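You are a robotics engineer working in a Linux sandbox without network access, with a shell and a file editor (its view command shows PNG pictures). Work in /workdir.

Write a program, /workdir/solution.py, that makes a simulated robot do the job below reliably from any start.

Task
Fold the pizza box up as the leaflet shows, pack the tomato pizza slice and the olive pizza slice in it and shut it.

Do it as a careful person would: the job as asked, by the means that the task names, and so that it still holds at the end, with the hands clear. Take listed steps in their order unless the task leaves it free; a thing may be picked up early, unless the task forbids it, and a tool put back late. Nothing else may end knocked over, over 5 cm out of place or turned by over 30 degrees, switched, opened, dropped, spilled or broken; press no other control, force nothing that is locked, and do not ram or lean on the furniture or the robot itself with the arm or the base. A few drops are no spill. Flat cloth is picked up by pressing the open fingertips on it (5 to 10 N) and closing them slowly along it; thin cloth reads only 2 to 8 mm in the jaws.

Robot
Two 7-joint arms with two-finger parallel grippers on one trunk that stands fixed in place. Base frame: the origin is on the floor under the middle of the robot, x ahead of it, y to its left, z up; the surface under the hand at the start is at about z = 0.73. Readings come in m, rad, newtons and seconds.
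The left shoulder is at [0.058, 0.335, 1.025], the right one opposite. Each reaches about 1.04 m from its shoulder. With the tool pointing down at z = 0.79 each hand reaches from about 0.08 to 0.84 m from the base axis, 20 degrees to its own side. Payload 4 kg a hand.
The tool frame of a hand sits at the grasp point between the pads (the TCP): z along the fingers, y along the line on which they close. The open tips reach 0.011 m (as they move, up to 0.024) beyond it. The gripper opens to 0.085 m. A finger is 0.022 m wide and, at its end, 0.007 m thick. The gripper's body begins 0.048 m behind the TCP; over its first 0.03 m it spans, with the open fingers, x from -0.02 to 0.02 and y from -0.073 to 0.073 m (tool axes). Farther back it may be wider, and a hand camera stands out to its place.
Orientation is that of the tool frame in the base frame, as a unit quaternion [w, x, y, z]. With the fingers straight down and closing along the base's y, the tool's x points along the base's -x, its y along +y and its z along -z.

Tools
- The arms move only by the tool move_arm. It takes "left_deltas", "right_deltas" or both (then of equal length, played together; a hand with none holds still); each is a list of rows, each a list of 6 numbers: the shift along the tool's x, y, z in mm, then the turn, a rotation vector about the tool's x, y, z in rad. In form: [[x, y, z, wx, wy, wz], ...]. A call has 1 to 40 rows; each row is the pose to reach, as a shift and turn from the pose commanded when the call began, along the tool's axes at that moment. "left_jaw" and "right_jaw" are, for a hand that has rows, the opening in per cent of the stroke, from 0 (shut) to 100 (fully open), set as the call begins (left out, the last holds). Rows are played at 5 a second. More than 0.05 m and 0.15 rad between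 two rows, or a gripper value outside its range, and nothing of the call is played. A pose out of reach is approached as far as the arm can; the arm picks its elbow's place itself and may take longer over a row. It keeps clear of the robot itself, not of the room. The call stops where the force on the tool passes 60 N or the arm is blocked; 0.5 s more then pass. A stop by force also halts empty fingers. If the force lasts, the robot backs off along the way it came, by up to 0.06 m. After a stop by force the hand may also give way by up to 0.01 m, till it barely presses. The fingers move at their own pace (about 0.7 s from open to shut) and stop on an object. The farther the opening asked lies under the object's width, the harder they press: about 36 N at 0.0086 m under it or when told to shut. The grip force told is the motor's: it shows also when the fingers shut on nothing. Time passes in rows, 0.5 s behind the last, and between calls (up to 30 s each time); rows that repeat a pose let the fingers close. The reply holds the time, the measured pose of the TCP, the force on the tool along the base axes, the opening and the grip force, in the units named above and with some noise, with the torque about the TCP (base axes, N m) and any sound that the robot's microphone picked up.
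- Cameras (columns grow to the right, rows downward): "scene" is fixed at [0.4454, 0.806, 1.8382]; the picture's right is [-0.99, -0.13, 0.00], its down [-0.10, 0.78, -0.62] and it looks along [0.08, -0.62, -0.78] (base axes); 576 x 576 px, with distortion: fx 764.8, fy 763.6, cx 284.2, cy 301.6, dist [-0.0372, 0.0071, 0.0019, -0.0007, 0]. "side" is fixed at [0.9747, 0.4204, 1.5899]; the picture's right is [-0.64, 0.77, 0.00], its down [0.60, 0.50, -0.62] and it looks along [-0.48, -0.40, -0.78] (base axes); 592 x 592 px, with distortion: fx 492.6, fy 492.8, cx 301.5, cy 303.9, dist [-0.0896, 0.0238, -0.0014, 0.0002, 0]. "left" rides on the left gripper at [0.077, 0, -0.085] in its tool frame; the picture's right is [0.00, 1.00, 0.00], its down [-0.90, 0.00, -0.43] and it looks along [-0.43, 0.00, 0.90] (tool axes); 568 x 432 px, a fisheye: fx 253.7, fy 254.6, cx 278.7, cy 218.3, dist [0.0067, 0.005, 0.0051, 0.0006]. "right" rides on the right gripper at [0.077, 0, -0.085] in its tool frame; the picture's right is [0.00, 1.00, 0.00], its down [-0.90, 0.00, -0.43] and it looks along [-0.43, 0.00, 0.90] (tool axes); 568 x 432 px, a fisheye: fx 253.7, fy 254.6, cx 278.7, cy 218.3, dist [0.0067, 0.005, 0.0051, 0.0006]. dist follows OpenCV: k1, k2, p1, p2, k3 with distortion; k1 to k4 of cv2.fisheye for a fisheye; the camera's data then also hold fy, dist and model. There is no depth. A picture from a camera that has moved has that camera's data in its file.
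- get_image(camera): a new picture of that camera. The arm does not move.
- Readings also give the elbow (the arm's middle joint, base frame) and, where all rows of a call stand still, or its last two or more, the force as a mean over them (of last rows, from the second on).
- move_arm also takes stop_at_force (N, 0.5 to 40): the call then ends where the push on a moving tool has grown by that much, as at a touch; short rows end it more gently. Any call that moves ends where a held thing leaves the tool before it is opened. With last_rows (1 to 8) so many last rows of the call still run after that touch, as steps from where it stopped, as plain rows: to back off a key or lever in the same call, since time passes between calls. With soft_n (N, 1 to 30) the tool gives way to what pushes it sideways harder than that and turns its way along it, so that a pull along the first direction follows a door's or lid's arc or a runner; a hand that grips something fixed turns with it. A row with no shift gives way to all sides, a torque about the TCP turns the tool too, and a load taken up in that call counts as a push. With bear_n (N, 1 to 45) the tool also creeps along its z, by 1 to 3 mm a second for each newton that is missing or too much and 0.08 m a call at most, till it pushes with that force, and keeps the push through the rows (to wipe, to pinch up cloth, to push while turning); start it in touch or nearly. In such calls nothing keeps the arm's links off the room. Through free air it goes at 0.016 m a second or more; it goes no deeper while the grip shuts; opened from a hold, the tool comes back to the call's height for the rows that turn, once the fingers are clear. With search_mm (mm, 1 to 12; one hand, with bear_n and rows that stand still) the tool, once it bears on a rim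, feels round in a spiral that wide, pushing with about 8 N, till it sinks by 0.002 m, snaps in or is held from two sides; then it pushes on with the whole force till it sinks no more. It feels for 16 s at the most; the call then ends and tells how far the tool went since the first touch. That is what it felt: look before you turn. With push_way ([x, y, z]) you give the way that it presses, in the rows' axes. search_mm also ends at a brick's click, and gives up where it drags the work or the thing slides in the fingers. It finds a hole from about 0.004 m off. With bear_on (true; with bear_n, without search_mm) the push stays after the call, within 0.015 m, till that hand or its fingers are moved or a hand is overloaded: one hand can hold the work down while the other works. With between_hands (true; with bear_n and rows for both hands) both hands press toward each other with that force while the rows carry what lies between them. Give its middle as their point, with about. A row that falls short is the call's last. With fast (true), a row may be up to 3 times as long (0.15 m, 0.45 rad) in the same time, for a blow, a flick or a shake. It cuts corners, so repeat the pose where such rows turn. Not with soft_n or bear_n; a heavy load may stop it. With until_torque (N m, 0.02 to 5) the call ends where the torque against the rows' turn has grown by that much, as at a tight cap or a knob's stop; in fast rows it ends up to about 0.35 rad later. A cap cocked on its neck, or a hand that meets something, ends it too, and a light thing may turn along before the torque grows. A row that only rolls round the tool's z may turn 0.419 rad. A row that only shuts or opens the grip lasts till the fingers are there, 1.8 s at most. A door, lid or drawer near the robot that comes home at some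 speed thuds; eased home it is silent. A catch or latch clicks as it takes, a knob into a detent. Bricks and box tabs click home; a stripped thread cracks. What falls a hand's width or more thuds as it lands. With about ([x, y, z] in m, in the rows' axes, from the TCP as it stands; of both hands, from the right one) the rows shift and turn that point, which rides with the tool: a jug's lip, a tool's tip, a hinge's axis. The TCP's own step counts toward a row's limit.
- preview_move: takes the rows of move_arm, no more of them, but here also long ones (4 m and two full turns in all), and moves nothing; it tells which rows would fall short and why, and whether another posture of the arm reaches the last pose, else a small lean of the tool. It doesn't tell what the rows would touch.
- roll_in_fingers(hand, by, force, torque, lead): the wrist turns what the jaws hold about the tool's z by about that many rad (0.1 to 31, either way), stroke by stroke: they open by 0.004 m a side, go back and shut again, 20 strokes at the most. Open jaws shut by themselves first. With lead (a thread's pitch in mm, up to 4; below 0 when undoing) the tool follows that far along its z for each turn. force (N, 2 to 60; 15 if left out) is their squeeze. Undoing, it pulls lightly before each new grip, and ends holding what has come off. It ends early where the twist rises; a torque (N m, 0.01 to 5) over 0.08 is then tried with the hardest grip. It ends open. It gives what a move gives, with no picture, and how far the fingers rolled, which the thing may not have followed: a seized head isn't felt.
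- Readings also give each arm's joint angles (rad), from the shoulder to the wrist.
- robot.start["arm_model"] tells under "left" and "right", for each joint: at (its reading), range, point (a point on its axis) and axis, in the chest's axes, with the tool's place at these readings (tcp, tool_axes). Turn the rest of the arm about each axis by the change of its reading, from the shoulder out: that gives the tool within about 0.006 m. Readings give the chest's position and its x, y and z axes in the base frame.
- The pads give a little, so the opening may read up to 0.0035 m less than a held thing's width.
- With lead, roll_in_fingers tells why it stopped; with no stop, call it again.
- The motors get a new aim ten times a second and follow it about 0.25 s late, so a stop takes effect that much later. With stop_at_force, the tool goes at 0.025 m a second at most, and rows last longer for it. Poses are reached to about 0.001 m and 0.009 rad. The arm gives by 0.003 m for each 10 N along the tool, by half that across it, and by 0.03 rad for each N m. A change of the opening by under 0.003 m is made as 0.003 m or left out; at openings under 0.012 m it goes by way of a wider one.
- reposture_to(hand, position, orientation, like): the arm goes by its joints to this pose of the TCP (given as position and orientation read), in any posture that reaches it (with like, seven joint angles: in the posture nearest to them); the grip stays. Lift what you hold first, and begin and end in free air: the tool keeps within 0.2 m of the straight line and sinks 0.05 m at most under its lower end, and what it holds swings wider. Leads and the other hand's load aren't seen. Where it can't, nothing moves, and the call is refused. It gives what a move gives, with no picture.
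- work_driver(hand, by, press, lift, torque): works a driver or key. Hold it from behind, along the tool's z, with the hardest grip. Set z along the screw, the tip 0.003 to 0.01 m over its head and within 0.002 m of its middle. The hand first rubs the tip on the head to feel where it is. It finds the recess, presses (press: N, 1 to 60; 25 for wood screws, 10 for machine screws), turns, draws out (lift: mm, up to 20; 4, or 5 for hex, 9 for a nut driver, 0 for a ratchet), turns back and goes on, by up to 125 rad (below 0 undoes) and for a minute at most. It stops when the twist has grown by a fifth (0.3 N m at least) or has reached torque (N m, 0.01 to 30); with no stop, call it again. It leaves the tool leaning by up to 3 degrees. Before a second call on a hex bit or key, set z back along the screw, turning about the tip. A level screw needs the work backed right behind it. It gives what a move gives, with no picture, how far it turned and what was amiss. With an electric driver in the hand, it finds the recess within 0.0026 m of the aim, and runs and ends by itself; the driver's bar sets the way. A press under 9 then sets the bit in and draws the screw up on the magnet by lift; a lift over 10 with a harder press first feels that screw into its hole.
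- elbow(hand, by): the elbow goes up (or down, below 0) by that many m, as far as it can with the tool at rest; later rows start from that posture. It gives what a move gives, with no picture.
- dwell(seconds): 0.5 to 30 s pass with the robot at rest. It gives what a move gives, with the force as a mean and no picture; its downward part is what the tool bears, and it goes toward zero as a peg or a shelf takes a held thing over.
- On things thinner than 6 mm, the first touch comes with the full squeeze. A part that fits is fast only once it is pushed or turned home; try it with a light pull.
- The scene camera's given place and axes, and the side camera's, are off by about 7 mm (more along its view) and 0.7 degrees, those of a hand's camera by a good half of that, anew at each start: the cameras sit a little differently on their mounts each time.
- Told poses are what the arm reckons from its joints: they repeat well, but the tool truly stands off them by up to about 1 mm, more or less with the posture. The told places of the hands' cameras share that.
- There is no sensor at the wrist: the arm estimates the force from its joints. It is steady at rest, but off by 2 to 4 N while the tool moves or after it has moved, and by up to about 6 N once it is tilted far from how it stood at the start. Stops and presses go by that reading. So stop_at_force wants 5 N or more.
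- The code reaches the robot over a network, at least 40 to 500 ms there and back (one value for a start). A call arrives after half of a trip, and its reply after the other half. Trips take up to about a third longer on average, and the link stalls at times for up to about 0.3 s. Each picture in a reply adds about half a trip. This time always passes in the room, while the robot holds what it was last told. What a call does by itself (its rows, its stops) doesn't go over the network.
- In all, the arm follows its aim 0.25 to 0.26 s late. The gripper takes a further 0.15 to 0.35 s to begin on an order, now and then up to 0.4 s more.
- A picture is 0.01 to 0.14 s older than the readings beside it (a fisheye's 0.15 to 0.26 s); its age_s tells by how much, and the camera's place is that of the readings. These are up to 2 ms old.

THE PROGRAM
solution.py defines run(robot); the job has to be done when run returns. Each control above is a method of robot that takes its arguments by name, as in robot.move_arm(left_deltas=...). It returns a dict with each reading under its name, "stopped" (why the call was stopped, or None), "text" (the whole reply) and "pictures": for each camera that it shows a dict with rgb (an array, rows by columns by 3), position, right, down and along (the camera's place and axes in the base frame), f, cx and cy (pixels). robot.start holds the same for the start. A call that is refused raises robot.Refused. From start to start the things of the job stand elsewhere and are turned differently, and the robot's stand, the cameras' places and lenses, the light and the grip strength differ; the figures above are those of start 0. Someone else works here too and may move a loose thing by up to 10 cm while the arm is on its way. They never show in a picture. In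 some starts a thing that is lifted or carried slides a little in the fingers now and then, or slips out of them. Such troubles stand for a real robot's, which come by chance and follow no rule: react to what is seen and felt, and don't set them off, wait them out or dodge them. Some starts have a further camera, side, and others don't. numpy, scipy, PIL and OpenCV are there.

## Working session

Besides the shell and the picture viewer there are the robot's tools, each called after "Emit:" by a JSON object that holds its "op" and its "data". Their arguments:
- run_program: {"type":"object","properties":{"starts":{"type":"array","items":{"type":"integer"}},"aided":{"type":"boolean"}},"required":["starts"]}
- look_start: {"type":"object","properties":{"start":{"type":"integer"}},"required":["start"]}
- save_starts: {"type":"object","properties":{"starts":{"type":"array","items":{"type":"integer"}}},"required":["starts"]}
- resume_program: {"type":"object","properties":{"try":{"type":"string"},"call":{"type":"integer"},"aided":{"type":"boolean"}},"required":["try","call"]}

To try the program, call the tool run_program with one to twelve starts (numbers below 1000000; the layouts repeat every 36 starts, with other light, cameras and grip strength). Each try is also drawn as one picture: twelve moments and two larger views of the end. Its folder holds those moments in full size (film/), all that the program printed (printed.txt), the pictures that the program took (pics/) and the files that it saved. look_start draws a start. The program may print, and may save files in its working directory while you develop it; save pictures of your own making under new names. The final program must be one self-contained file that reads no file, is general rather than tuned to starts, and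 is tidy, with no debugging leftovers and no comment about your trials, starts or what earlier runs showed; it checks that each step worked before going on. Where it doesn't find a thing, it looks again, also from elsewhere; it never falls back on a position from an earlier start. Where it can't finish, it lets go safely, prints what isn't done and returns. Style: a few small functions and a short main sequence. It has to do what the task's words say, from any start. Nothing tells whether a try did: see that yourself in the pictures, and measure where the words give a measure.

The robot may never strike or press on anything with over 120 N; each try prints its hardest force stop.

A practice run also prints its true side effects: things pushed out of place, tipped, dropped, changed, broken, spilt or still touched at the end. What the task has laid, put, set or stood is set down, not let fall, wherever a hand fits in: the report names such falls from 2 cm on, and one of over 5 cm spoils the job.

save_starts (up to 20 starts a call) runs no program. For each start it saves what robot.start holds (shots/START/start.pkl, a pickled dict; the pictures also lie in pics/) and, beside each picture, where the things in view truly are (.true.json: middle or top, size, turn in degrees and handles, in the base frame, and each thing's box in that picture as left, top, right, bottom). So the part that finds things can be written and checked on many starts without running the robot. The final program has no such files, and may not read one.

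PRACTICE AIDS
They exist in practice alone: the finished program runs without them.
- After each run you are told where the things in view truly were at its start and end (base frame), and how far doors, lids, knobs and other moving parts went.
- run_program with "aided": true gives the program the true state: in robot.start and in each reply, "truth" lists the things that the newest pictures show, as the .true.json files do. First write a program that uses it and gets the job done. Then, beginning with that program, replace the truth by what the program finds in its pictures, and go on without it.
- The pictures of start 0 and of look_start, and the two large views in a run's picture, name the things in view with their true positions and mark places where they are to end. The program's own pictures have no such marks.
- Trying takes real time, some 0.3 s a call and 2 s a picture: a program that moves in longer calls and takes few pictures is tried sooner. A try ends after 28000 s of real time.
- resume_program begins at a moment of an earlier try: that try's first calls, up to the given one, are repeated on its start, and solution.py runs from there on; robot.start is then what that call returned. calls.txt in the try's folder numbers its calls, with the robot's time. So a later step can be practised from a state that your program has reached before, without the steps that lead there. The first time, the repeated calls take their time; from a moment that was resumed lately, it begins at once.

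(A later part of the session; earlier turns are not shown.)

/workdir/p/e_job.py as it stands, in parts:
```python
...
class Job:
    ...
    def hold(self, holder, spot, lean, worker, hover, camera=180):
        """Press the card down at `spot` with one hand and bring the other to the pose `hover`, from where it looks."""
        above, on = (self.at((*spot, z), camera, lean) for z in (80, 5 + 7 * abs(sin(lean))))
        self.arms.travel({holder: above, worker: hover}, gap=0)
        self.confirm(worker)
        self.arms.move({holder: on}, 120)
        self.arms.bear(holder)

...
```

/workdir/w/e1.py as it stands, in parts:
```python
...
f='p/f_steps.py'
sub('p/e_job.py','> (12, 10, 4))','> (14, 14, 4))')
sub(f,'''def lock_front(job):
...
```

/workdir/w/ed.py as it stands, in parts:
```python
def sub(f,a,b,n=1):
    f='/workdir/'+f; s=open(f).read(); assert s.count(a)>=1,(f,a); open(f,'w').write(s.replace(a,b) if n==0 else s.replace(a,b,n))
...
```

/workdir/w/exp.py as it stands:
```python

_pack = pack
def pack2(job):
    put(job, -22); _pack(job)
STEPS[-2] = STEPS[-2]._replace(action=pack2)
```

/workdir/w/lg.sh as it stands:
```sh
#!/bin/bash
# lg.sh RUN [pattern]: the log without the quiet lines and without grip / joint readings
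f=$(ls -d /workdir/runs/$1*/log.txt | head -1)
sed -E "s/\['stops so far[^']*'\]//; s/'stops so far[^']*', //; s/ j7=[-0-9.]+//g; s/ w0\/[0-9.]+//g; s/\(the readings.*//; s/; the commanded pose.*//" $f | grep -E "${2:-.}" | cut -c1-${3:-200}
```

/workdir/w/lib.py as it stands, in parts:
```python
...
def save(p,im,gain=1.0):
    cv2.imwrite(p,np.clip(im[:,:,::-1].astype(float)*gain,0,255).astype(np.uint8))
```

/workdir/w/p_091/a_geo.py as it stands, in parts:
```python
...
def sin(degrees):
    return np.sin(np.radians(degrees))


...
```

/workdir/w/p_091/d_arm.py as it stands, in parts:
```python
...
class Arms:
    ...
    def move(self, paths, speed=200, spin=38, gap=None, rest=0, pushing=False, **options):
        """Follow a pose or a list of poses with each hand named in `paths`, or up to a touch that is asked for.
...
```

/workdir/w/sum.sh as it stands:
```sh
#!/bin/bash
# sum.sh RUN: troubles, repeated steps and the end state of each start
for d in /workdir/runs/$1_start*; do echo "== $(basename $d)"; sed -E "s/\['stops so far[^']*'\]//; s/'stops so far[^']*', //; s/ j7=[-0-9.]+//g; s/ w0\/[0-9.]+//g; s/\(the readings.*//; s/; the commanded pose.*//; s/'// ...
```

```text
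truly, at the end (base frame, m): pizza box middle [0.309, -0.041, 0.731], turned -180.0 degrees; tomato pizza slice middle [0.31, -0.095, 0.74], turned -179.0 degrees; pizza box inside top [0.309, -0.042, 0.732], turned -180.0 degrees; olive pizza slice middle [0.309, -0.02, 0.74], turned -180.0 degrees; pizza box wall top middle [0.308, 0.051, 0.783], turned to 93.7 degrees (shut 90.0, open 0.0); pizza box lid middle [0.309, -0.047, 0.784], turned to 91.5 degrees (shut 90.0, open 0.0); pizza box lid flap middle [0.308, 0.045, 0.764], turned to 88.2 degrees (shut 90.0, open 0.0); pizza box front wall middle [0.308, 0.054, 0.757], turned to 89.5 degrees (shut 90.0, open 0.0); pizza box inner wall middle [0.308, 0.049, 0.757], turned to 85.5 degrees (shut 90.0, open 0.0); pizza box right front ear middle [0.246, 0.051, 0.757], turned to 89.6 degrees (shut 90.0, open 0.0); pizza box left front ear middle [0.37, 0.052, 0.757], turned to 89.6 degrees (shut 90.0, open 0.0); pizza box right lid wing middle [0.222, -0.043, 0.763], turned to 93.0 degrees (shut 90.0, open 0.0); pizza box back wall middle [0.309, -0.137, 0.757], turned to 87.7 degrees (shut 90.0, open 0.0); pizza box right back ear middle [0.246, -0.134, 0.757], turned to 90.1 degrees (shut 90.0, open 0.0); pizza box right side middle [0.218, -0.042, 0.757], turned to 90.0 degrees (shut 90.0, open 0.0); pizza box left lid wing middle [0.395, -0.042, 0.763], turned to 93.2 degrees (shut 90.0, open 0.0)
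truly, parts that move: pizza box left side turns from 90 (shut) to 0 (open) degrees: 0 at the start, 0 to 149.9 on the way, 89.9 at the end; pizza box left back ear turns from 90 (shut) to 0 (open) degrees: 0 at the start, -27.7 to 159.4 on the way, 90.1 at the end; pizza box left front ear turns from 90 (shut) to 0 (open) degrees: -0 at the start, -27.7 to 160 on the way, 89.6 at the end; pizza box back wall turns from 90 (shut) to 0 (open) degrees: -0 at the start, -3.1 to 90.5 on the way, 87.7 at the end; pizza box front wall turns from 90 (shut) to 0 (open) degrees: -0 at the start, -0.1 to 90.9 on the way, 89.5 at the end; pizza box wall top turns from 90 (shut) to 0 (open) degrees: -0 at the start, -0 to 100.1 on the way, 93.7 at the end; pizza box left lid wing turns from 90 (shut) to 0 (open) degrees: 0 at the start, 0 to 156.1 on the way, 93.2 at the end; pizza box inner wall turns from 90 (shut) to 0 (open) degrees: -0 at the start, -0 to 106 on the way, 85.5 at the end

start 1017: the program ran to its end; ended at 821 s after 359 calls; force stops 0; side effects: none; picture: runs/095_start1017/film.png
truly, at the start (base frame, m): pizza box middle [0.397, -0.149, 0.731], turned 167.0 degrees; tomato pizza slice middle [0.475, 0.139, 0.75], turned -167.0 degrees; pizza box inside top [0.397, -0.15, 0.732], turned 167.0 degrees; olive pizza slice middle [0.453, 0.222, 0.75], turned -162.0 degrees; pizza box leaflet middle [0.738, -0.268, 0.863], turned -107.0 degrees; pizza box left side middle [0.511, -0.175, 0.731], turned to 0.0 degrees (shut 90.0, open 0.0); pizza box left back ear middle [0.484, -0.292, 0.731], turned to 0.0 degrees (shut 90.0, open 0.0); bottle pump middle [0.551, 0.47, 0.796], turned 0.0 degrees; pizza box left front ear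 middle [0.538, -0.057, 0.731], turned to -0.0 degrees (shut 90.0, open 0.0); pizza box left lid wing middle [0.448, -0.409, 0.731], turned to 0.0 degrees (shut 90.0, open 0.0); pizza box back wall middle [0.37, -0.267, 0.731], turned to -0.0 degrees (shut 90.0, open 0.0); serving board middle [0.464, 0.181, 0.736], turned 105.0 degrees; pizza box lid middle [0.344, -0.381, 0.731], turned to 0.0 degrees (shut 90.0, open 0.0); pizza box front wall middle [0.424, -0.031, 0.731], turned to -0.0 degrees (shut 90.0, open 0.0); pizza box wall top middle [0.431, -0.004, 0.731], turned to -0.0 degrees (shut 90.0, open 0.0); palm brush middle [0.63, 0.475, 0.774], turned 90.0 degrees
truly, at the end (base frame, m): pizza box middle [0.348, -0.06, 0.731], turned 179.0 degrees; tomato pizza slice middle [0.353, -0.117, 0.74], turned 178.0 degrees; pizza box inside top [0.348, -0.061, 0.732], turned 179.0 degrees; olive pizza slice middle [0.354, -0.045, 0.74], turned 177.0 degrees; pizza box wall top middle [0.35, 0.032, 0.783], turned to 93.7 degrees (shut 90.0, open 0.0); pizza box lid middle [0.348, -0.066, 0.783], turned to 92.0 degrees (shut 90.0, open 0.0); pizza box lid flap middle [0.35, 0.026, 0.762], turned to 87.8 degrees (shut 90.0, open 0.0); pizza box front wall middle [0.35, 0.035, 0.757], turned to 89.5 degrees (shut 90.0, open 0.0); pizza box right front ear middle [0.289, 0.034, 0.756], turned to 89.6 degrees (shut 90.0, open 0.0); pizza box inner wall middle [0.35, 0.03, 0.757], turned to 85.5 degrees (shut 90.0, open 0.0); pizza box right lid wing middle [0.261, -0.06, 0.763], turned to 91.3 degrees (shut 90.0, open 0.0); pizza box left front ear middle [0.412, 0.031, 0.757], turned to 89.6 degrees (shut 90.0, open 0.0); pizza box right side middle [0.257, -0.058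, 0.757], turned to 90.5 degrees (shut 90.0, open 0.0); pizza box back wall middle [0.346, -0.156, 0.757], turned to 87.7 degrees (shut 90.0, open 0.0); pizza box right back ear middle [0.283, -0.151, 0.756], turned to 90.0 degrees (shut 90.0, open 0.0); pizza box left lid wing middle [0.434, -0.064, 0.763], turned to 93.1 degrees (shut 90.0, open 0.0)
truly, parts that move: pizza box left side turns from 90 (shut) to 0 (open) degrees: 0 at the start, 0 to 149.9 on the way, 90.3 at the end; pizza box left back ear turns from 90 (shut) to 0 (open) degrees: 0 at the start, -27.7 to 157.6 on the way, 89.8 at the end; pizza box left front ear turns from 90 (shut) to 0 (open) degrees: -0 at the start, -27.7 to 157 on the way, 89.6 at the end; pizza box left lid wing turns from 90 (shut) to 0 (open) degrees: 0 at the start, 0 to 156.1 on the way, 93.1 at the end; pizza box back wall turns from 90 (shut) to 0 (open) degrees: -0 at the start, -2.7 to 90.5 on the way, 87.7 at the end; pizza box lid turns from 90 (shut) to 0 (open) degrees: 0 at the start, -2.7 to 92 on the way, 92 at the end; pizza box front wall turns from 90 (shut) to 0 (open) degrees: -0 at the start, -0.1 to 90.8 on the way, 89.5 at the end; pizza box wall top turns from 90 (shut) to 0 (open) degrees: -0 at the start, -0 to 102.9 on the way, 93.7 at the end

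start 1011: the program ran to its end; ended at 769 s after 365 calls; force stops 0; side effects: none; picture: runs/095_start1011/film.png
truly, at the start (base frame, m): pizza box middle [0.426, 0.0, 0.731], turned -153.0 degrees; tomato pizza slice middle [0.435, 0.372, 0.75], turned 14.0 degrees; pizza box inside top [0.427, -0.002, 0.732], turned -153.0 degrees; olive pizza slice middle [0.458, 0.289, 0.75], turned 19.0 degrees; bottle pump middle [0.551, 0.62, 0.796], turned 0.0 degrees; palm brush middle [0.63, 0.625, 0.774], turned 90.0 degrees; serving board middle [0.446, 0.33, 0.736], turned -74.0 degrees; pizza box back wall middle [0.482, -0.108, 0.731], turned to -0.0 degrees (shut 90.0, open 0.0); small wooden board middle [0.635, 0.695, 0.771], turned -90.0 degrees; pizza box right back ear middle [0.378, -0.161, 0.731], turned to 0.0 degrees (shut 90.0, open 0.0); pizza box left back ear middle [0.585, -0.053, 0.731], turned to 0.0 degrees (shut 90.0, open 0.0); pizza box right side middle [0.322, -0.054, 0.731], turned to 0.0 degrees (shut 90.0, open 0.0); pizza box left side middle [0.53, 0.053, 0.731], turned to 0.0 degrees (shut 90.0, open 0.0); pizza box lid middle [0.536, -0.211, 0.731], turned to 0.0 degrees (shut 90.0, open 0.0); soap tidy middle [0.73, 0.695, 0.758], turned -90.0 degrees; pizza box right lid wing middle [0.442, -0.265, 0.731], turned to 0.0 degrees (shut 90.0, open 0.0)
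truly, at the end (base frame, m): pizza box middle [0.34, -0.007, 0.731], turned -180.0 degrees; tomato pizza slice middle [0.342, -0.056, 0.74], turned 3.0 degrees; pizza box inside top [0.34, -0.008, 0.732], turned -180.0 degrees; olive pizza slice middle [0.341, 0.016, 0.74], turned 2.0 degrees; pizza box wall top middle [0.339, 0.086, 0.783], turned to 93.5 degrees (shut 90.0, open 0.0); pizza box lid middle [0.34, -0.012, 0.786], turned to 90.5 degrees (shut 90.0, open 0.0); pizza box lid flap middle [0.339, 0.08, 0.766], turned to 89.0 degrees (shut 90.0, open 0.0); pizza box front wall middle [0.339, 0.088, 0.757], turned to 89.5 degrees (shut 90.0, open 0.0); pizza box inner wall middle [0.339, 0.083, 0.757], turned to 85.7 degrees (shut 90.0, open 0.0); pizza box right front ear middle [0.278, 0.086, 0.757], turned to 89.6 degrees (shut 90.0, open 0.0); pizza box left front ear middle [0.401, 0.086, 0.757], turned to 89.6 degrees (shut 90.0, open 0.0); pizza box right lid wing middle [0.253, -0.008, 0.765], turned to 92.7 degrees (shut 90.0, open 0.0); pizza box back wall middle [0.34, -0.102, 0.757], turned to 87.8 degrees (shut 90.0, open 0.0); pizza box right side middle [0.248, -0.007, 0.757], turned to 89.7 degrees (shut 90.0, open 0.0); pizza box right back ear middle [0.276, -0.098, 0.757], turned to 92.0 degrees (shut 90.0, open 0.0); pizza box left lid wing middle [0.425, -0.008, 0.765], turned to 94.7 degrees (shut 90.0, open 0.0)
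truly, parts that move: pizza box back wall turns from 90 (shut) to 0 (open) degrees: -0 at the start, -3.4 to 90.5 on the way, 87.8 at the end; pizza box right back ear turns from 90 (shut) to 0 (open) degrees: 0 at the start, -27.7 to 159.3 on the way, 92 at the end; pizza box left back ear turns from 90 (shut) to 0 (open) degrees: 0 at the start, -27.7 to 156.5 on the way, 92 at the end; pizza box right side turns from 90 (shut) to 0 (open) degrees: 0 at the start, 0 to 149 on the way, 89.7 at the end; pizza box left side turns from 90 (shut) to 0 (open) degrees: 0 at the start, 0 to 149.6 on the way, 89.8 at the end; pizza box lid turns from 90 (shut) to 0 (open) degrees: 0 at the start, -3.7 to 90.5 on the way, 90.5 at the end; pizza box right lid wing turns from 90 (shut) to 0 (open) degrees: 0 at the start, -0.1 to 156 on the way, 92.7 at the end; pizza box left front ear turns from 90 (shut) to 0 (open) degrees: -0 at the start, -27.7 to 153 on the way, 89.6 at the end
laying out the blank: the right hand cannot reach

start 1029: the program ran to its end; ended at 771 s after 353 calls; force stops 0; side effects: none; picture: runs/095_start1029/film.png
truly, at the start (base frame, m): pizza box middle [0.476, -0.28, 0.731], turned 179.0 degrees; tomato pizza slice middle [0.6, 0.172, 0.75], turned -17.0 degrees; pizza box inside top [0.476, -0.281, 0.732], turned 179.0 degrees; olive pizza slice middle [0.578, 0.088, 0.75], turned -12.0 degrees; serving board middle [0.589, 0.13, 0.736], turned -105.0 degrees; bottle pump middle [0.651, 0.42, 0.796], turned 0.0 degrees; pizza box front wall middle [0.477, -0.159, 0.731], turned to -0.0 degrees (shut 90.0, open 0.0); pizza box right side middle [0.359, -0.279, 0.731], turned to 0.0 degrees (shut 90.0,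 open 0.0); pizza box left side middle [0.593, -0.281, 0.731], turned to 0.0 degrees (shut 90.0, open 0.0); pizza box wall top middle [0.478, -0.131, 0.731], turned to -0.0 degrees (shut 90.0, open 0.0); pizza box back wall middle [0.474, -0.401, 0.731], turned to -0.0 degrees (shut 90.0, open 0.0); pizza box right front ear middle [0.361, -0.157, 0.731], turned to -0.0 degrees (shut 90.0, open 0.0); pizza box left front ear middle [0.594, -0.16, 0.731], turned to -0.0 degrees (shut 90.0, open 0.0); pizza box inner wall middle [0.478, -0.103, 0.731], turned to -0.0 degrees (shut 90.0, open 0.0); pizza box right back ear middle [0.358, -0.399, 0.731], turned to 0.0 degrees (shut 90.0, open 0.0); pizza box left back ear middle [0.591, -0.401, 0.731], turned to 0.0 degrees (shut 90.0, open 0.0)
truly, at the end (base frame, m): pizza box middle [0.44, -0.108, 0.731], turned 179.0 degrees; tomato pizza slice middle [0.444, -0.169, 0.74], turned -1.0 degrees; pizza box inside top [0.44, -0.109, 0.732], turned 179.0 degrees; olive pizza slice middle [0.445, -0.084, 0.74], turned 0.0 degrees; pizza box wall top middle [0.441, -0.015, 0.783], turned to 94.0 degrees (shut 90.0, open 0.0); pizza box lid middle [0.44, -0.113, 0.784], turned to 91.7 degrees (shut 90.0, open 0.0); pizza box lid flap middle [0.441, -0.021, 0.763], turned to 88.0 degrees (shut 90.0, open 0.0); pizza box front wall middle [0.441, -0.013, 0.757], turned to 89.5 degrees (shut 90.0, open 0.0); pizza box inner wall middle [0.441, -0.018, 0.757], turned to 85.2 degrees (shut 90.0, open 0.0); pizza box right front ear middle [0.38, -0.014, 0.757], turned to 89.6 degrees (shut 90.0, open 0.0); pizza box left front ear middle [0.503, -0.016, 0.757], turned to 89.6 degrees (shut 90.0, open 0.0); pizza box right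 lid wing middle [0.353, -0.108, 0.763], turned to 90.6 degrees (shut 90.0, open 0.0); pizza box back wall middle [0.438, -0.203, 0.757], turned to 87.7 degrees (shut 90.0, open 0.0); pizza box right side middle [0.349, -0.106, 0.757], turned to 89.7 degrees (shut 90.0, open 0.0); pizza box right back ear middle [0.375, -0.199, 0.757], turned to 89.8 degrees (shut 90.0, open 0.0); pizza box left lid wing middle [0.526, -0.111, 0.763], turned to 92.9 degrees (shut 90.0, open 0.0)
truly, parts that move: pizza box front wall turns from 90 (shut) to 0 (open) degrees: -0 at the start, -0.1 to 90.8 on the way, 89.5 at the end; pizza box right side turns from 90 (shut) to 0 (open) degrees: 0 at the start, 0 to 149.4 on the way, 89.7 at the end; pizza box left side turns from 90 (shut) to 0 (open) degrees: 0 at the start, 0 to 147.6 on the way, 89.7 at the end; pizza box wall top turns from 90 (shut) to 0 (open) degrees: -0 at the start, -0 to 98 on the way, 94 at the end; pizza box back wall turns from 90 (shut) to 0 (open) degrees: -0 at the start, -3.4 to 90.5 on the way, 87.7 at the end; pizza box right front ear turns from 90 (shut) to 0 (open) degrees: -0 at the start, -27.7 to 169.3 on the way, 89.6 at the end; pizza box left front ear turns from 90 (shut) to 0 (open) degrees: -0 at the start, -23.9 to 157.6 on the way, 89.6 at the end; pizza box inner wall turns from 90 (shut) to 0 (open) degrees: -0 at the start, -0.4 to 105.7 on the way, 85.2 at the end

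start 1013: the program ran to its end; ended at 903 s after 375 calls; force stops 0; side effects: none; picture: runs/095_start1013/film.png
truly, at the start (base frame, m): pizza box middle [0.574, -0.226, 0.731], turned 163.0 degrees; tomato pizza slice middle [0.512, 0.16, 0.75], turned -77.0 degrees; pizza box inside top [0.574, -0.227, 0.732], turned 163.0 degrees; olive pizza slice middle [0.429, 0.137, 0.75], turned -72.0 degrees; pizza box back wall middle [0.539, -0.342, 0.731], turned to -0.0 degrees (shut 90.0, open 0.0); pizza box right side middle [0.462, -0.192, 0.731], turned to 0.0 degrees (shut 90.0, open 0.0); pizza box right back ear middle [0.427, -0.307, 0.731], turned to 0.0 degrees (shut 90.0, open 0.0); serving board middle [0.471, 0.148, 0.736], turned -165.0 degrees; pizza box left side middle [0.686, -0.261, 0.731], turned to 0.0 degrees (shut 90.0, open 0.0); pizza box left back ear middle [0.65, -0.375, 0.731], turned to 0.0 degrees (shut 90.0, open 0.0); pizza box front wall middle [0.609, -0.111, 0.731], turned to -0.0 degrees (shut 90.0, open 0.0); pizza box right front ear middle [0.498, -0.076, 0.731], turned to -0.0 degrees (shut 90.0, open 0.0); pizza box lid middle [0.504, -0.454, 0.731], turned to 0.0 degrees (shut 90.0, open 0.0); pizza box wall top middle [0.618, -0.084, 0.731], turned to -0.0 degrees (shut 90.0, open 0.0); pizza box right lid wing middle [0.4, -0.425, 0.731], turned to 0.0 degrees (shut 90.0, open 0.0); pizza box left front ear middle [0.721, -0.144, 0.731], turned to -0.0 degrees (shut 90.0, open 0.0)
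truly, at the end (base frame, m): pizza box middle [0.444, -0.086, 0.731], turned 179.0 degrees; tomato pizza slice middle [0.446, -0.138, 0.74], turned -2.0 degrees; pizza box inside top [0.444, -0.087, 0.732], turned 179.0 degrees; olive pizza slice middle [0.446, -0.063, 0.74], turned -6.0 degrees; pizza box wall top middle [0.446, 0.007, 0.783], turned to 93.5 degrees (shut 90.0, open 0.0); pizza box lid middle [0.444, -0.091, 0.785], turned to 91.1 degrees (shut 90.0, open 0.0); pizza box lid flap middle [0.446, 0.001, 0.765], turned to 88.6 degrees (shut 90.0, open 0.0); pizza box front wall middle [0.446, 0.009, 0.757], turned to 89.5 degrees (shut 90.0, open 0.0); pizza box inner wall middle [0.446, 0.004, 0.757], turned to 85.7 degrees (shut 90.0, open 0.0); pizza box right front ear middle [0.384, 0.008, 0.757], turned to 89.6 degrees (shut 90.0, open 0.0); pizza box right lid wing middle [0.359, -0.085, 0.764], turned to 95.3 degrees (shut 90.0, open 0.0); pizza box left front ear middle [0.508, 0.005, 0.757], turned to 89.6 degrees (shut 90.0, open 0.0); pizza box back wall middle [0.442, -0.181, 0.757], turned to 87.7 degrees (shut 90.0, open 0.0); pizza box right side middle [0.353, -0.084, 0.757], turned to 90.3 degrees (shut 90.0, open 0.0); pizza box right back ear middle [0.379, -0.176, 0.757], turned to 90.6 degrees (shut 90.0, open 0.0); pizza box left lid wing middle [0.53, -0.089, 0.764], turned to 94.1 degrees (shut 90.0, open 0.0)
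truly, parts that move: pizza box back wall turns from 90 (shut) to 0 (open) degrees: -0 at the start, -2.6 to 90.5 on the way, 87.7 at the end; pizza box right side turns from 90 (shut) to 0 (open) degrees: 0 at the start, 0 to 149.7 on the way, 90.3 at the end; pizza box right back ear turns from 90 (shut) to 0 (open) degrees: 0 at the start, -27.7 to 157.9 on the way, 90.6 at the end; pizza box left side turns from 90 (shut) to 0 (open) degrees: 0 at the start, 0 to 148.8 on the way, 89.8 at the end; pizza box left back ear turns from 90 (shut) to 0 (open) degrees: 0 at the start, -27.4 to 157.5 on the way, 90.4 at the end; pizza box front wall turns from 90 (shut) to 0 (open) degrees: -0 at the start, -0 to 90.8 on the way, 89.5 at the end; pizza box right front ear turns from 90 (shut) to 0 (open) degrees: -0 at the start, -27.7 to 164.8 on the way, 89.6 at the end; pizza box lid turns from 90 (shut) to 0 (open) degrees: 0 at the start, -2.7 to 91.1 on the way, 91.1 at the end

start 1027: the program ran to its end; ended at 850 s after 376 calls; force stops 0; side effects: none; picture: runs/095_start1027/film.png
truly, at the start (base frame, m): pizza box middle [0.417, -0.125, 0.731], turned 165.0 degrees; tomato pizza slice middle [0.478, 0.149, 0.751], turned -53.0 degrees; pizza box inside top [0.417, -0.126, 0.732], turned 165.0 degrees; olive pizza slice middle [0.412, 0.095, 0.752], turned -48.0 degrees; pizza box leaflet middle [0.692, -0.134, 0.863], turned -86.0 degrees; pizza box left side middle [0.53, -0.156, 0.731], turned to -0.0 degrees (shut 90.0, open 0.0); serving board middle [0.445, 0.122, 0.737], turned -141.0 degrees; pizza box left back ear middle [0.498, -0.271, 0.731], turned to 0.0 degrees (shut 90.0, open 0.0); pizza box back wall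 middle [0.386, -0.242, 0.731], turned to 0.0 degrees (shut 90.0, open 0.0); bottle pump middle [0.501, 0.47, 0.796], turned 0.0 degrees; pizza box inner wall middle [0.463, 0.046, 0.731], turned to 0.0 degrees (shut 90.0, open 0.0); pizza box left front ear middle [0.561, -0.038, 0.731], turned to -0.0 degrees (shut 90.0, open 0.0); pizza box wall top middle [0.456, 0.019, 0.731], turned to 0.0 degrees (shut 90.0, open 0.0); pizza box front wall middle [0.449, -0.009, 0.731], turned to -0.1 degrees (shut 90.0, open 0.0); pizza box left lid wing middle [0.459, -0.387, 0.731], turned to -0.0 degrees (shut 90.0, open 0.0); pizza box lid middle [0.355, -0.355, 0.731], turned to -0.0 degrees (shut 90.0, open 0.0)
truly, at the end (base frame, m): pizza box middle [0.311, -0.126, 0.731], turned -180.0 degrees; tomato pizza slice middle [0.313, -0.186, 0.74], turned 2.0 degrees; pizza box inside top [0.311, -0.127, 0.732], turned -180.0 degrees; olive pizza slice middle [0.313, -0.107, 0.74], turned 2.0 degrees; pizza box wall top middle [0.311, -0.034, 0.783], turned to 94.3 degrees (shut 90.0, open 0.0); pizza box lid middle [0.311, -0.132, 0.782], turned to 93.1 degrees (shut 90.0, open 0.0); pizza box lid flap middle [0.311, -0.04, 0.758], turned to 86.8 degrees (shut 90.0, open 0.0); pizza box front wall middle [0.311, -0.031, 0.757], turned to 89.5 degrees (shut 90.0, open 0.0); pizza box inner wall middle [0.311, -0.036, 0.757], turned to 84.9 degrees (shut 90.0, open 0.0); pizza box right front ear middle [0.249, -0.034, 0.757], turned to 89.6 degrees (shut 90.0, open 0.0); pizza box left front ear middle [0.373, -0.034, 0.757], turned to 89.6 degrees (shut 90.0, open 0.0); pizza box right lid wing middle [0.225, -0.128, 0.761], turned to 93.5 degrees (shut 90.0, open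 0.0); pizza box back wall middle [0.312, -0.222, 0.757], turned to 87.7 degrees (shut 90.0, open 0.0); pizza box right back ear middle [0.248, -0.219, 0.757], turned to 89.5 degrees (shut 90.0, open 0.0); pizza box right side middle [0.22, -0.126, 0.757], turned to 89.8 degrees (shut 90.0, open 0.0); pizza box left back ear middle [0.375, -0.218, 0.757], turned to 89.5 degrees (shut 90.0, open 0.0)
truly, parts that move: pizza box left side turns from 90 (shut) to 0 (open) degrees: -0 at the start, -0 to 149.4 on the way, 89.7 at the end; pizza box left back ear turns from 90 (shut) to 0 (open) degrees: 0 at the start, -27.7 to 155.7 on the way, 89.5 at the end; pizza box back wall turns from 90 (shut) to 0 (open) degrees: 0 at the start, -2.4 to 90.5 on the way, 87.7 at the end; pizza box inner wall turns from 90 (shut) to 0 (open) degrees: 0 at the start, -0.1 to 105.3 on the way, 84.9 at the end; pizza box left front ear turns from 90 (shut) to 0 (open) degrees: -0 at the start, -27.7 to 157.4 on the way, 89.6 at the end; pizza box wall top turns from 90 (shut) to 0 (open) degrees: 0 at the start, 0 to 99.2 on the way, 94.3 at the end; pizza box front wall turns from 90 (shut) to 0 (open) degrees: -0.1 at the start, -0.1 to 90.9 on the way, 89.5 at the end; pizza box left lid wing turns from 90 (shut) to 0 (open) degrees: -0 at the start, -0 to 158.5 on the way, 94.5 at the end

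start 1032: the program ran to its end; ended at 914 s after 353 calls; force stops 0; side effects: none; picture: runs/095_start1032/film.png
truly, at the start (base frame, m): pizza box middle [0.458, -0.316, 0.731], turned -165.0 degrees; tomato pizza slice middle [0.474, 0.057, 0.75], turned 110.0 degrees; pizza box inside top [0.458, -0.317, 0.732], turned -165.0 degrees; olive pizza slice middle [0.554, 0.089, 0.75], turned 115.0 degrees; serving board middle [0.514, 0.073, 0.736], turned 22.0 degrees; pizza box front wall middle [0.426, -0.199, 0.731], turned to -0.0 degrees (shut 90.0, open 0.0); pizza box left side middle [0.571, -0.286, 0.731], turned to 0.0 degrees (shut 90.0, open 0.0); pizza box wall top middle [0.419, -0.172, 0.731], turned to -0.0 degrees (shut 90.0, open 0.0); pizza box right side middle [0.344, -0.346, 0.731], turned to 0.0 degrees (shut 90.0, open 0.0); pizza box left front ear middle [0.539, -0.168, 0.731], turned to -0.0 degrees (shut 90.0, open 0.0); pizza box back wall middle [0.489, -0.433, 0.731], turned to -0.0 degrees (shut 90.0, open 0.0); pizza box inner wall middle [0.412, -0.145, 0.731], turned to -0.0 degrees (shut 90.0, open 0.0); pizza box right front ear middle [0.313, -0.229, 0.731], turned to -0.0 degrees (shut 90.0, open 0.0); pizza box left back ear middle [0.601, -0.402, 0.731], turned to 0.0 degrees (shut 90.0, open 0.0); pizza box right back ear middle [0.376, -0.462, 0.731], turned to 0.0 degrees (shut 90.0, open 0.0); pizza box leaflet middle [0.793, -0.258, 0.863], turned -89.0 degrees
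truly, at the end (base frame, m): pizza box middle [0.34, -0.169, 0.731], turned 180.0 degrees; pizza box inside top [0.34, -0.17, 0.732], turned 180.0 degrees; pizza box wall top middle [0.341, -0.077, 0.783], turned to 93.6 degrees (shut 90.0, open 0.0); pizza box lid middle [0.34, -0.175, 0.783], turned to 91.8 degrees (shut 90.0, open 0.0); pizza box lid flap middle [0.341, -0.083, 0.762], turned to 88.1 degrees (shut 90.0, open 0.0); pizza box front wall middle [0.341, -0.074, 0.757], turned to 89.5 degrees (shut 90.0, open 0.0); pizza box inner wall middle [0.341, -0.08, 0.757], turned to 85.6 degrees (shut 90.0, open 0.0); pizza box right front ear middle [0.279, -0.077, 0.757], turned to 89.6 degrees (shut 90.0, open 0.0); pizza box left front ear middle [0.403, -0.077, 0.757], turned to 89.6 degrees (shut 90.0, open 0.0); pizza box right lid wing middle [0.253, -0.17, 0.762], turned to 90.8 degrees (shut 90.0, open 0.0); pizza box back wall middle [0.34, -0.265, 0.757], turned to 88.0 degrees (shut 90.0, open 0.0); pizza box right back ear middle [0.276, -0.26, 0.757], turned to 92.5 degrees (shut 90.0, open 0.0); pizza box right side middle [0.249, -0.169, 0.757], turned to 89.9 degrees (shut 90.0, open 0.0); pizza box left lid wing middle [0.426, -0.171, 0.763], turned to 94.0 degrees (shut 90.0, open 0.0); pizza box left back ear middle [0.403, -0.26, 0.757], turned to 93.1 degrees (shut 90.0, open 0.0); pizza box left side middle [0.431, -0.17, 0.757], turned to 89.7 degrees (shut 90.0, open 0.0)
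truly, parts that move: pizza box front wall turns from 90 (shut) to 0 (open) degrees: -0 at the start, -0.1 to 90.9 on the way, 89.5 at the end; pizza box left side turns from 90 (shut) to 0 (open) degrees: 0 at the start, 0 to 149.3 on the way, 89.7 at the end; pizza box wall top turns from 90 (shut) to 0 (open) degrees: -0 at the start, -0 to 102.8 on the way, 93.6 at the end; pizza box right side turns from 90 (shut) to 0 (open) degrees: 0 at the start, 0 to 148.6 on the way, 89.9 at the end; pizza box left front ear turns from 90 (shut) to 0 (open) degrees: -0 at the start, -27.7 to 159.4 on the way, 89.6 at the end; pizza box back wall turns from 90 (shut) to 0 (open) degrees: -0 at the start, -2.6 to 90.5 on the way, 88 at the end; pizza box inner wall turns from 90 (shut) to 0 (open) degrees: -0 at the start, -0 to 105.8 on the way, 85.6 at the end; pizza box right front ear turns from 90 (shut) to 0 (open) degrees: -0 at the start, -26.9 to 163.1 on the way, 89.6 at the end
```

View /workdir/runs/095_start1032/film.png

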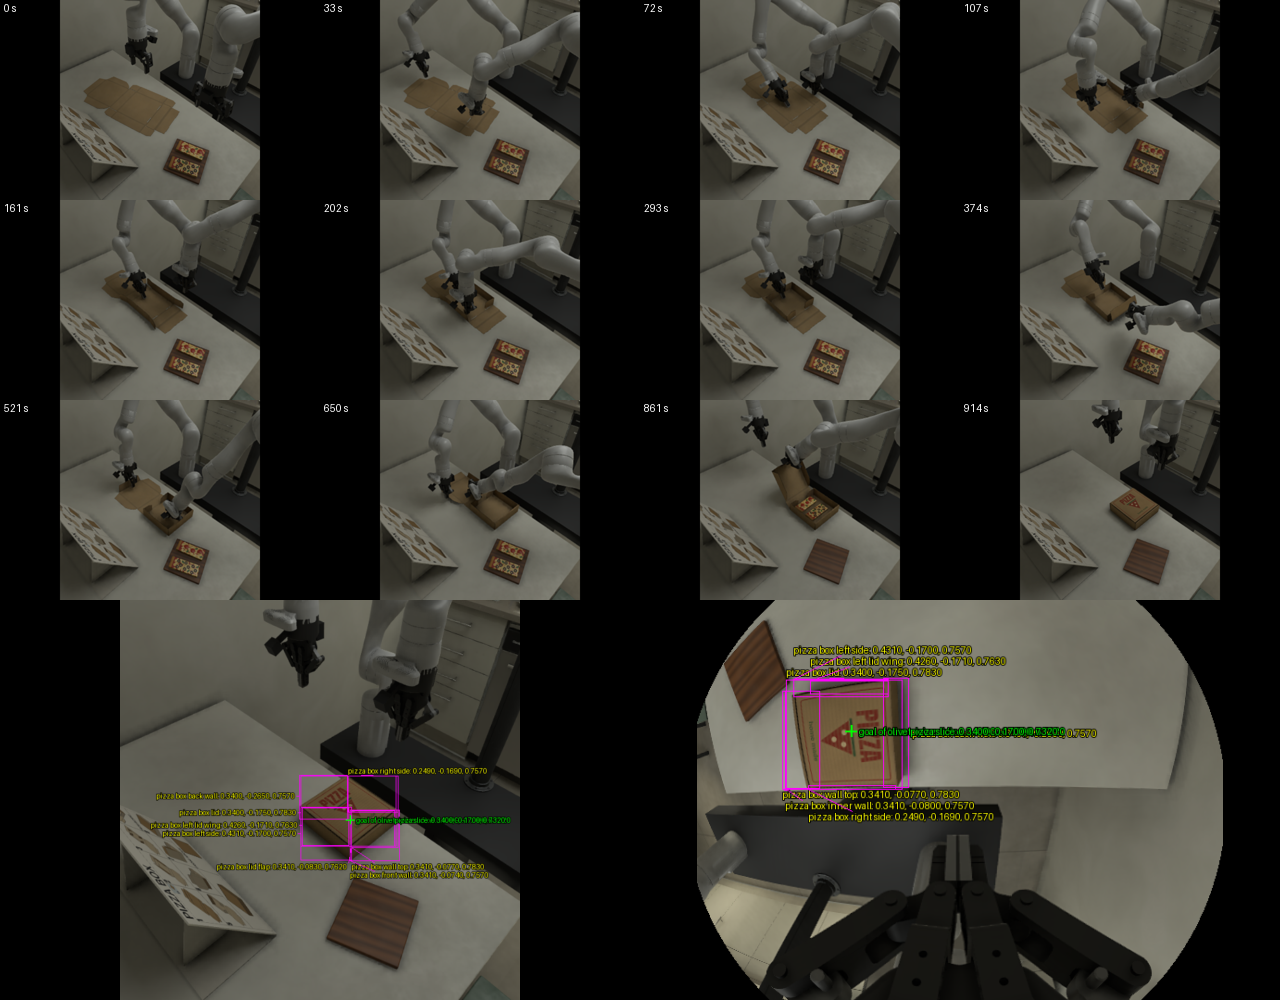

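```bash
cd /workdir; ls runs/095_start1012 runs/095_start1012/film; ls runs/095_start1012/pics | tr '\n' ' '; sed -n '160,215p' runs/095_start1012/calls.txt | tr '\n' ';'; ls runs/095_start1032/pics | tail -8
```

```text
runs/095_start1012:
calls.txt
film
film.png
pics
printed.txt
solution.py

runs/095_start1012/film:
00_0s.png
01_29s.png
02_68s.png
03_92s.png
04_126s.png
05_166s.png
06_232s.png
07_292s.png
08_364s.png
09_464s.png
10_608s.png
11_735s.png
000_left.json 000_left.png 000_right.json 000_right.png 000_scene.json 000_scene.png 000_side.json 000_side.png 005_left.json 005_left.png 006_right.json 006_right.png 011_left.json 011_left.png 012_right.json 012_right.png 021_left.json 021_left.png 022_right.json 022_right.png 025_left.json 025_left.png 026_right.json 026_right.png 028_left.json 028_left.png 049_left.json 049_left.png 050_right.json 050_right.png 053_right.json 053_right.png 074_left.json 074_left.png 075_right.json 075_right.png 077_left.json 077_left.png 088_left.json 088_left.png 089_right.json 089_right.png 092_left.json 092_left.png 103_left.json 103_left.png 104_right.json 104_right.png 106_left.json 106_left.png 117_left.json 117_left.png 118_right.json 118_right.png 120_right.json 120_right.png 131_left.json 131_left.png 132_right.json 132_right.png 134_left.json 134_left.png 164_left.json 164_left.png 165_right.json 165_right.png 167_left.json 167_left.png 194_left.json 194_left.png 195_right.json 195_right.png 197_right.json 197_right.png 204_left.json 204_left.png 205_right.json 205_right.png 208_right.json 208_right.png 224_left.json 224_left.png 225_right.json 225_right.png 227_right.json 227_right.png 232_left.json 232_left.png 233_right.json 233_right.png 236_right.json 236_right.png 248_left.json 248_left.png 249_right.json 249_right.png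 252_left.json 252_left.png 253_right.json 253_right.png 255_left.json 255_left.png 272_left.json 272_left.png 273_right.json 273_right.png 275_right.json 275_right.png 282_left.json 282_left.png 283_right.json 283_right.png 285_right.json 285_right.png 302_left.json 302_left.png 303_right.json 303_right.png 305_right.json 305_right.png 317_left.json 317_left.png 318_right.json 318_right.png 321_left.json 321_left.png 326_left.json 326_left.png 329_left.json 329_left.png 339_right.json 339_right.png 346_left.json 346_left.png 351_left.json 351_left.png 354_left.json 354_left.png 364_right.json 364_right.png 371_left.json 371_left.png 376_left.json 376_left.png 377_right.json 377_right.png 381_right.json 381_right.png 403_left.json 403_left.png 404_right.json 404_right.png 160 344.4 s move_arm;161 344.4 s get_image;162 344.6 s get_image;163 347.8 s move_arm;164 347.8 s get_image;165 349.9 s move_arm;166 351.9 s move_arm;167 353.8 s move_arm;168 356.0 s move_arm;169 357.9 s move_arm;170 359.2 s move_arm;171 359.2 s get_image;172 359.4 s get_image;173 363.6 s move_arm;174 363.7 s get_image;175 365.3 s move_arm;176 366.9 s move_arm;177 368.6 s move_arm;178 370.0 s move_arm;179 372.6 s move_arm;180 373.5 s move_arm;181 374.9 s move_arm;182 376.8 s move_arm;183 378.0 s move_arm;184 380.3 s move_arm;185 390.9 s dwell;186 394.2 s move_arm;187 395.4 s move_arm;188 398.5 s move_arm;189 398.6 s get_image;190 398.7 s get_image;191 402.7 s move_arm;192 402.7 s get_image;193 405.2 s move_arm;194 406.6 s move_arm;195 407.9 s move_arm;196 410.4 s move_arm;197 410.5 s get_image;198 410.6 s get_image;199 414.3 s move_arm;200 414.4 s get_image;201 416.6 s move_arm;202 418.2 s move_arm;203 420.5 s move_arm;204 422.1 s move_arm;205 425.1 s move_arm;206 432.8 s move_arm;207 439.0 s move_arm;208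 441.3 s move_arm;209 443.3 s move_arm;210 445.0 s move_arm;211 445.1 s get_image;212 445.2 s get_image;213 447.2 s move_arm;214 448.4 s move_arm;215 448.4 s get_image;376_right.json
376_right.png
379_right.json
379_right.png
402_left.json
402_left.png
403_right.json
403_right.png
```

```bash
cd /workdir; grep -l "passed its limit" runs/0[6-9]*/log.txt | while read f; do echo "== $f"; grep -B2 -m1 "passed its limit" $f | sed -E "s/\['stops so far[^']*'\]//; s/'stops so far[^']*', //; s/\(the readings.*//" | cut -c1-210; done | tail -50; echo; grep -h "hold.bear" runs/091*/log.txt | awk '{print $4,$5,$6,$7}' | sed 's/[][F,]/ /g' | awk '{print $1, $4}' | sort -k2 -n | awk '{a[NR]=$2} END{print NR, a[1], a[int(NR*.1)], a[int(NR/2)], a[int(NR*.9)], a[NR-2],a[NR-1], a[NR]}'
```

```text
== runs/074_start177/log.txt
 149 t328 lock_front r F[-1, -3, 0] w0/22.0 j7=2.2  
 150 t329 lock_front.bear r F[-8, -10, 46] w0/30.7 j7=2.1  
!151 t331 lock_front.grip l F[1, 0, 1] w8/0.0 j7=-0.5 wtop=97 iwall=83 ['heard: click, click', 'stopped in row 4 (right hand): the force on the tool passed its limit at 60 N 
== runs/076_start173/log.txt
 166 t322 hold.travel l F[0, -2, -2] w0/23.4 j7=-1.0 r F[0, 1, -1] w0/34.8 j7=0.3  
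*167 confirm [ 31.7 231.2  19.2] 27
!168 t324 raise_front.hold r F[0, 1, 4] w0/34.2 j7=0.3 nside=92 ['stopped in row 3 (right hand): the force on the tool passed its limit at 68 N 

131 25 27 30 31 32 32 32
```

```bash
cd /workdir; python3 - <<'E'
from PIL import Image
d='runs/095_start1012/pics/'
ims=[Image.open(d+n) for n in ('224_left.png','227_right.png','232_left.png','233_right.png')]
W=Image.new('RGB',(568*2,432*2))
for i,m in enumerate(ims): W.paste(m,((i%2)*568,(i//2)*432))
W.save('w/a.png')
E
cat runs/095_start1012/printed.txt
```

```text
the back wall: stopped in row 5 (left hand): the force on the tool passed its limit at 60 N (the readings are from after the stop); the commanded pose is now the measured one
```

```bash
cd /workdir; cp solution.py w/final_095.py; cp -r p w/p_095; python3 w/mk.py
```

```text
(no output)
```

Emit:
{"op": "run_program", "data": {"starts": [1012], "aided": true}}

```text
start 1012: the program ran to its end; ended at 733 s after 354 calls; force stops 0; side effects: none; picture: runs/096_start1012/film.png
truly, at the start (base frame, m): pizza box middle [0.367, -0.083, 0.731], turned 180.0 degrees; tomato pizza slice middle [0.317, 0.289, 0.75], turned 62.0 degrees; pizza box inside top [0.367, -0.084, 0.732], turned 180.0 degrees; olive pizza slice middle [0.394, 0.251, 0.75], turned 67.0 degrees; pizza box leaflet middle [0.732, -0.117, 0.863], turned -72.0 degrees; pizza box left side middle [0.484, -0.084, 0.731], turned to 0.0 degrees (shut 90.0, open 0.0); bottle pump middle [0.501, 0.57, 0.796], turned 0.0 degrees; pizza box left back ear middle [0.483, -0.204, 0.731], turned to 0.0 degrees (shut 90.0, open 0.0); pizza box left front ear middle [0.485, 0.037, 0.731], turned to -0.0 degrees (shut 90.0, open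 0.0); pizza box front wall middle [0.368, 0.038, 0.731], turned to -0.0 degrees (shut 90.0, open 0.0); pizza box back wall middle [0.366, -0.204, 0.731], turned to -0.0 degrees (shut 90.0, open 0.0); pizza box wall top middle [0.369, 0.066, 0.731], turned to -0.0 degrees (shut 90.0, open 0.0); palm brush middle [0.58, 0.575, 0.774], turned 90.0 degrees; pizza box inner wall middle [0.369, 0.094, 0.731], turned to -0.0 degrees (shut 90.0, open 0.0); pizza box left lid wing middle [0.474, -0.326, 0.731], turned to 0.0 degrees (shut 90.0, open 0.0); serving board middle [0.355, 0.27, 0.736], turned -26.0 degrees
truly, at the end (base frame, m): pizza box middle [0.308, -0.009, 0.731], turned 179.0 degrees; tomato pizza slice middle [0.312, -0.064, 0.74], turned 179.0 degrees; pizza box inside top [0.308, -0.011, 0.732], turned 179.0 degrees; olive pizza slice middle [0.313, 0.012, 0.74], turned 179.0 degrees; pizza box wall top middle [0.31, 0.083, 0.783], turned to 94.5 degrees (shut 90.0, open 0.0); pizza box lid middle [0.308, -0.015, 0.782], turned to 92.9 degrees (shut 90.0, open 0.0); pizza box lid flap middle [0.31, 0.077, 0.759], turned to 87.0 degrees (shut 90.0, open 0.0); pizza box front wall middle [0.31, 0.085, 0.757], turned to 89.5 degrees (shut 90.0, open 0.0); pizza box inner wall middle [0.31, 0.08, 0.757], turned to 84.7 degrees (shut 90.0, open 0.0); pizza box right front ear middle [0.248, 0.084, 0.757], turned to 89.6 degrees (shut 90.0, open 0.0); pizza box left front ear middle [0.372, 0.082, 0.757], turned to 89.6 degrees (shut 90.0, open 0.0); pizza box right lid wing middle [0.222, -0.01, 0.761], turned to 93.0 degrees (shut 90.0, open 0.0); pizza box back wall middle [0.307, -0.105, 0.757], turned to 87.7 degrees (shut 90.0, open 0.0); pizza box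 right back ear middle [0.243, -0.101, 0.757], turned to 89.7 degrees (shut 90.0, open 0.0); pizza box right side middle [0.217, -0.008, 0.757], turned to 89.7 degrees (shut 90.0, open 0.0); pizza box left back ear middle [0.37, -0.103, 0.757], turned to 89.7 degrees (shut 90.0, open 0.0)
truly, parts that move: pizza box left side turns from 90 (shut) to 0 (open) degrees: 0 at the start, 0 to 148.6 on the way, 89.7 at the end; pizza box left back ear turns from 90 (shut) to 0 (open) degrees: 0 at the start, -26.8 to 158 on the way, 89.7 at the end; pizza box left front ear turns from 90 (shut) to 0 (open) degrees: -0 at the start, -26.9 to 158.9 on the way, 89.6 at the end; pizza box front wall turns from 90 (shut) to 0 (open) degrees: -0 at the start, -0.1 to 91 on the way, 89.5 at the end; pizza box back wall turns from 90 (shut) to 0 (open) degrees: -0 at the start, -3.4 to 90.5 on the way, 87.7 at the end; pizza box wall top turns from 90 (shut) to 0 (open) degrees: -0 at the start, -0 to 102.6 on the way, 94.5 at the end; pizza box inner wall turns from 90 (shut) to 0 (open) degrees: -0 at the start, -0 to 105.4 on the way, 84.7 at the end; pizza box left lid wing turns from 90 (shut) to 0 (open) degrees: 0 at the start, 0 to 157.4 on the way, 93.9 at the end
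```

```bash
cd /workdir; w/sum.sh 096; w/lg.sh 096 . 170 | awk '/#STEP the back wall/{f=1} /#STEP the front.s lock/{f=0} f' | tail -32
```

```text
== 096_start1012
*39 see lr [ 355.8 -102.5  179.7] err [ 0.6 -4.2 -0. ] 322 nside 87/87 
!290 t599 pack.put l F[2, 0, 0] w50/1.7 tomato[311, -61, 740, 179, 0] ["stopped in row 13 (left hand): the force on the tool changed by as much as was asked
#END call 354 t733 {fwall: 90, wtop: 94, iwall: 85, bwall: 88, lid: 93, flap: 87, nside: 90, nwing: 93, nbear: 90, nfear: 90, fside: 90, fwing: 94, fbear: 90, ffear: 90}
-171 see lr [358.4 -10.8 179.2] err [ 1.4 -0.9 -0.2] 511 
 172 t360 hold.travel l F[1, 1, 0] r F[1, 0, 1]  
-173 confirm [-1.2  0.9  0.2] 72
 174 t362 fold_flap.hold l F[1, 3, -1]  
 175 t364 hold.bear l F[-5, 11, 31]  
 176 t365 seat.go r F[0, 0, 1]  
 177 t367 seat.go r F[0, -23, 9]  
 178 t367 seat.go r F[0, -21, 8]  
 179 t370 rise.go r F[0, -19, 4] flap=23 
 180 t371 seat.go r F[-2, -1, 2] flap=5 
 181 t372 seat.go r F[-2, -21, 11]  
 182 t374 rise.go r F[-2, -18, 7] flap=30 
 183 t375 rise.go r F[-1, -4, 1] flap=57 
 184 t378 fold.go r F[0, -2, 1] flap=140 
 185 t388 fold.wait l F[-3, 9, 30]  
 186 t391 fold.go r F[-1, -1, 1] flap=83 
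 187 t392 look.lift l F[2, -1, 0] r F[0, -1, -1]  
 188 t395 look.travel l F[1, 0, -2] r F[0, -2, 0]  
-190 see lr [358.7 -10.8 179.1] err [ 1.4  0.2 -0.1] 483 flap 80/83 
 191 t398 hold.travel l F[0, 1, 0] r F[-2, 0, 1]  
-192 confirm [ 2.8 -1.3 -0.2] 102
 193 t401 raise_back.hold l F[1, 1, -1]  
 194 t402 hold.bear l F[5, -5, 30]  
 195 t405 raise_back.grip r F[-1, 0, 1] w56/0.0  
 196 t406 raise_back r F[0, 0, 2] w56/0.1  
 197 t409 raise_back.pinch r F[0, -3, 2] w2/38.7 flap=90 
 198 t417 raise_back r F[-2, -3, 0] w2/38.2 bwall=81 lid=10 flap=-0 
 199 t423 raise_back r F[-1, -1, 3] w2/38.2 bwall=2 lid=-3 flap=90 
 200 t426 raise_back.grip r F[-2, 0, 1] w85/0.1 bwall=5 flap=40 
 201 t427 look.lift l F[0, 0, -2] r F[0, 0, 0] w85/0.0 box[353, -9, 731, 179, 0] 
 202 t429 look.travel l F[1, 0, -3] r F[0, 0, 0]  
-204 see lr [355.   -8.6 178.7] err [ 2.   0.  -0.1] 497 flap 33/40 
```

```bash
cd /workdir; python3 - <<'E'
import sys; sys.path.insert(0,'w')
from ed import *
sub('p/e_job.py','for z in (80, 5 + 7 * abs(sin(lean))))','for z in (80, 1 + 7 * abs(sin(lean))))')
sub('p/e_job.py','self.arms.move({holder: on}, 120)','self.arms.move({holder: on}, 100, pushing=True)')
E
python3 w/mk.py
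```

```text
(no output)
```

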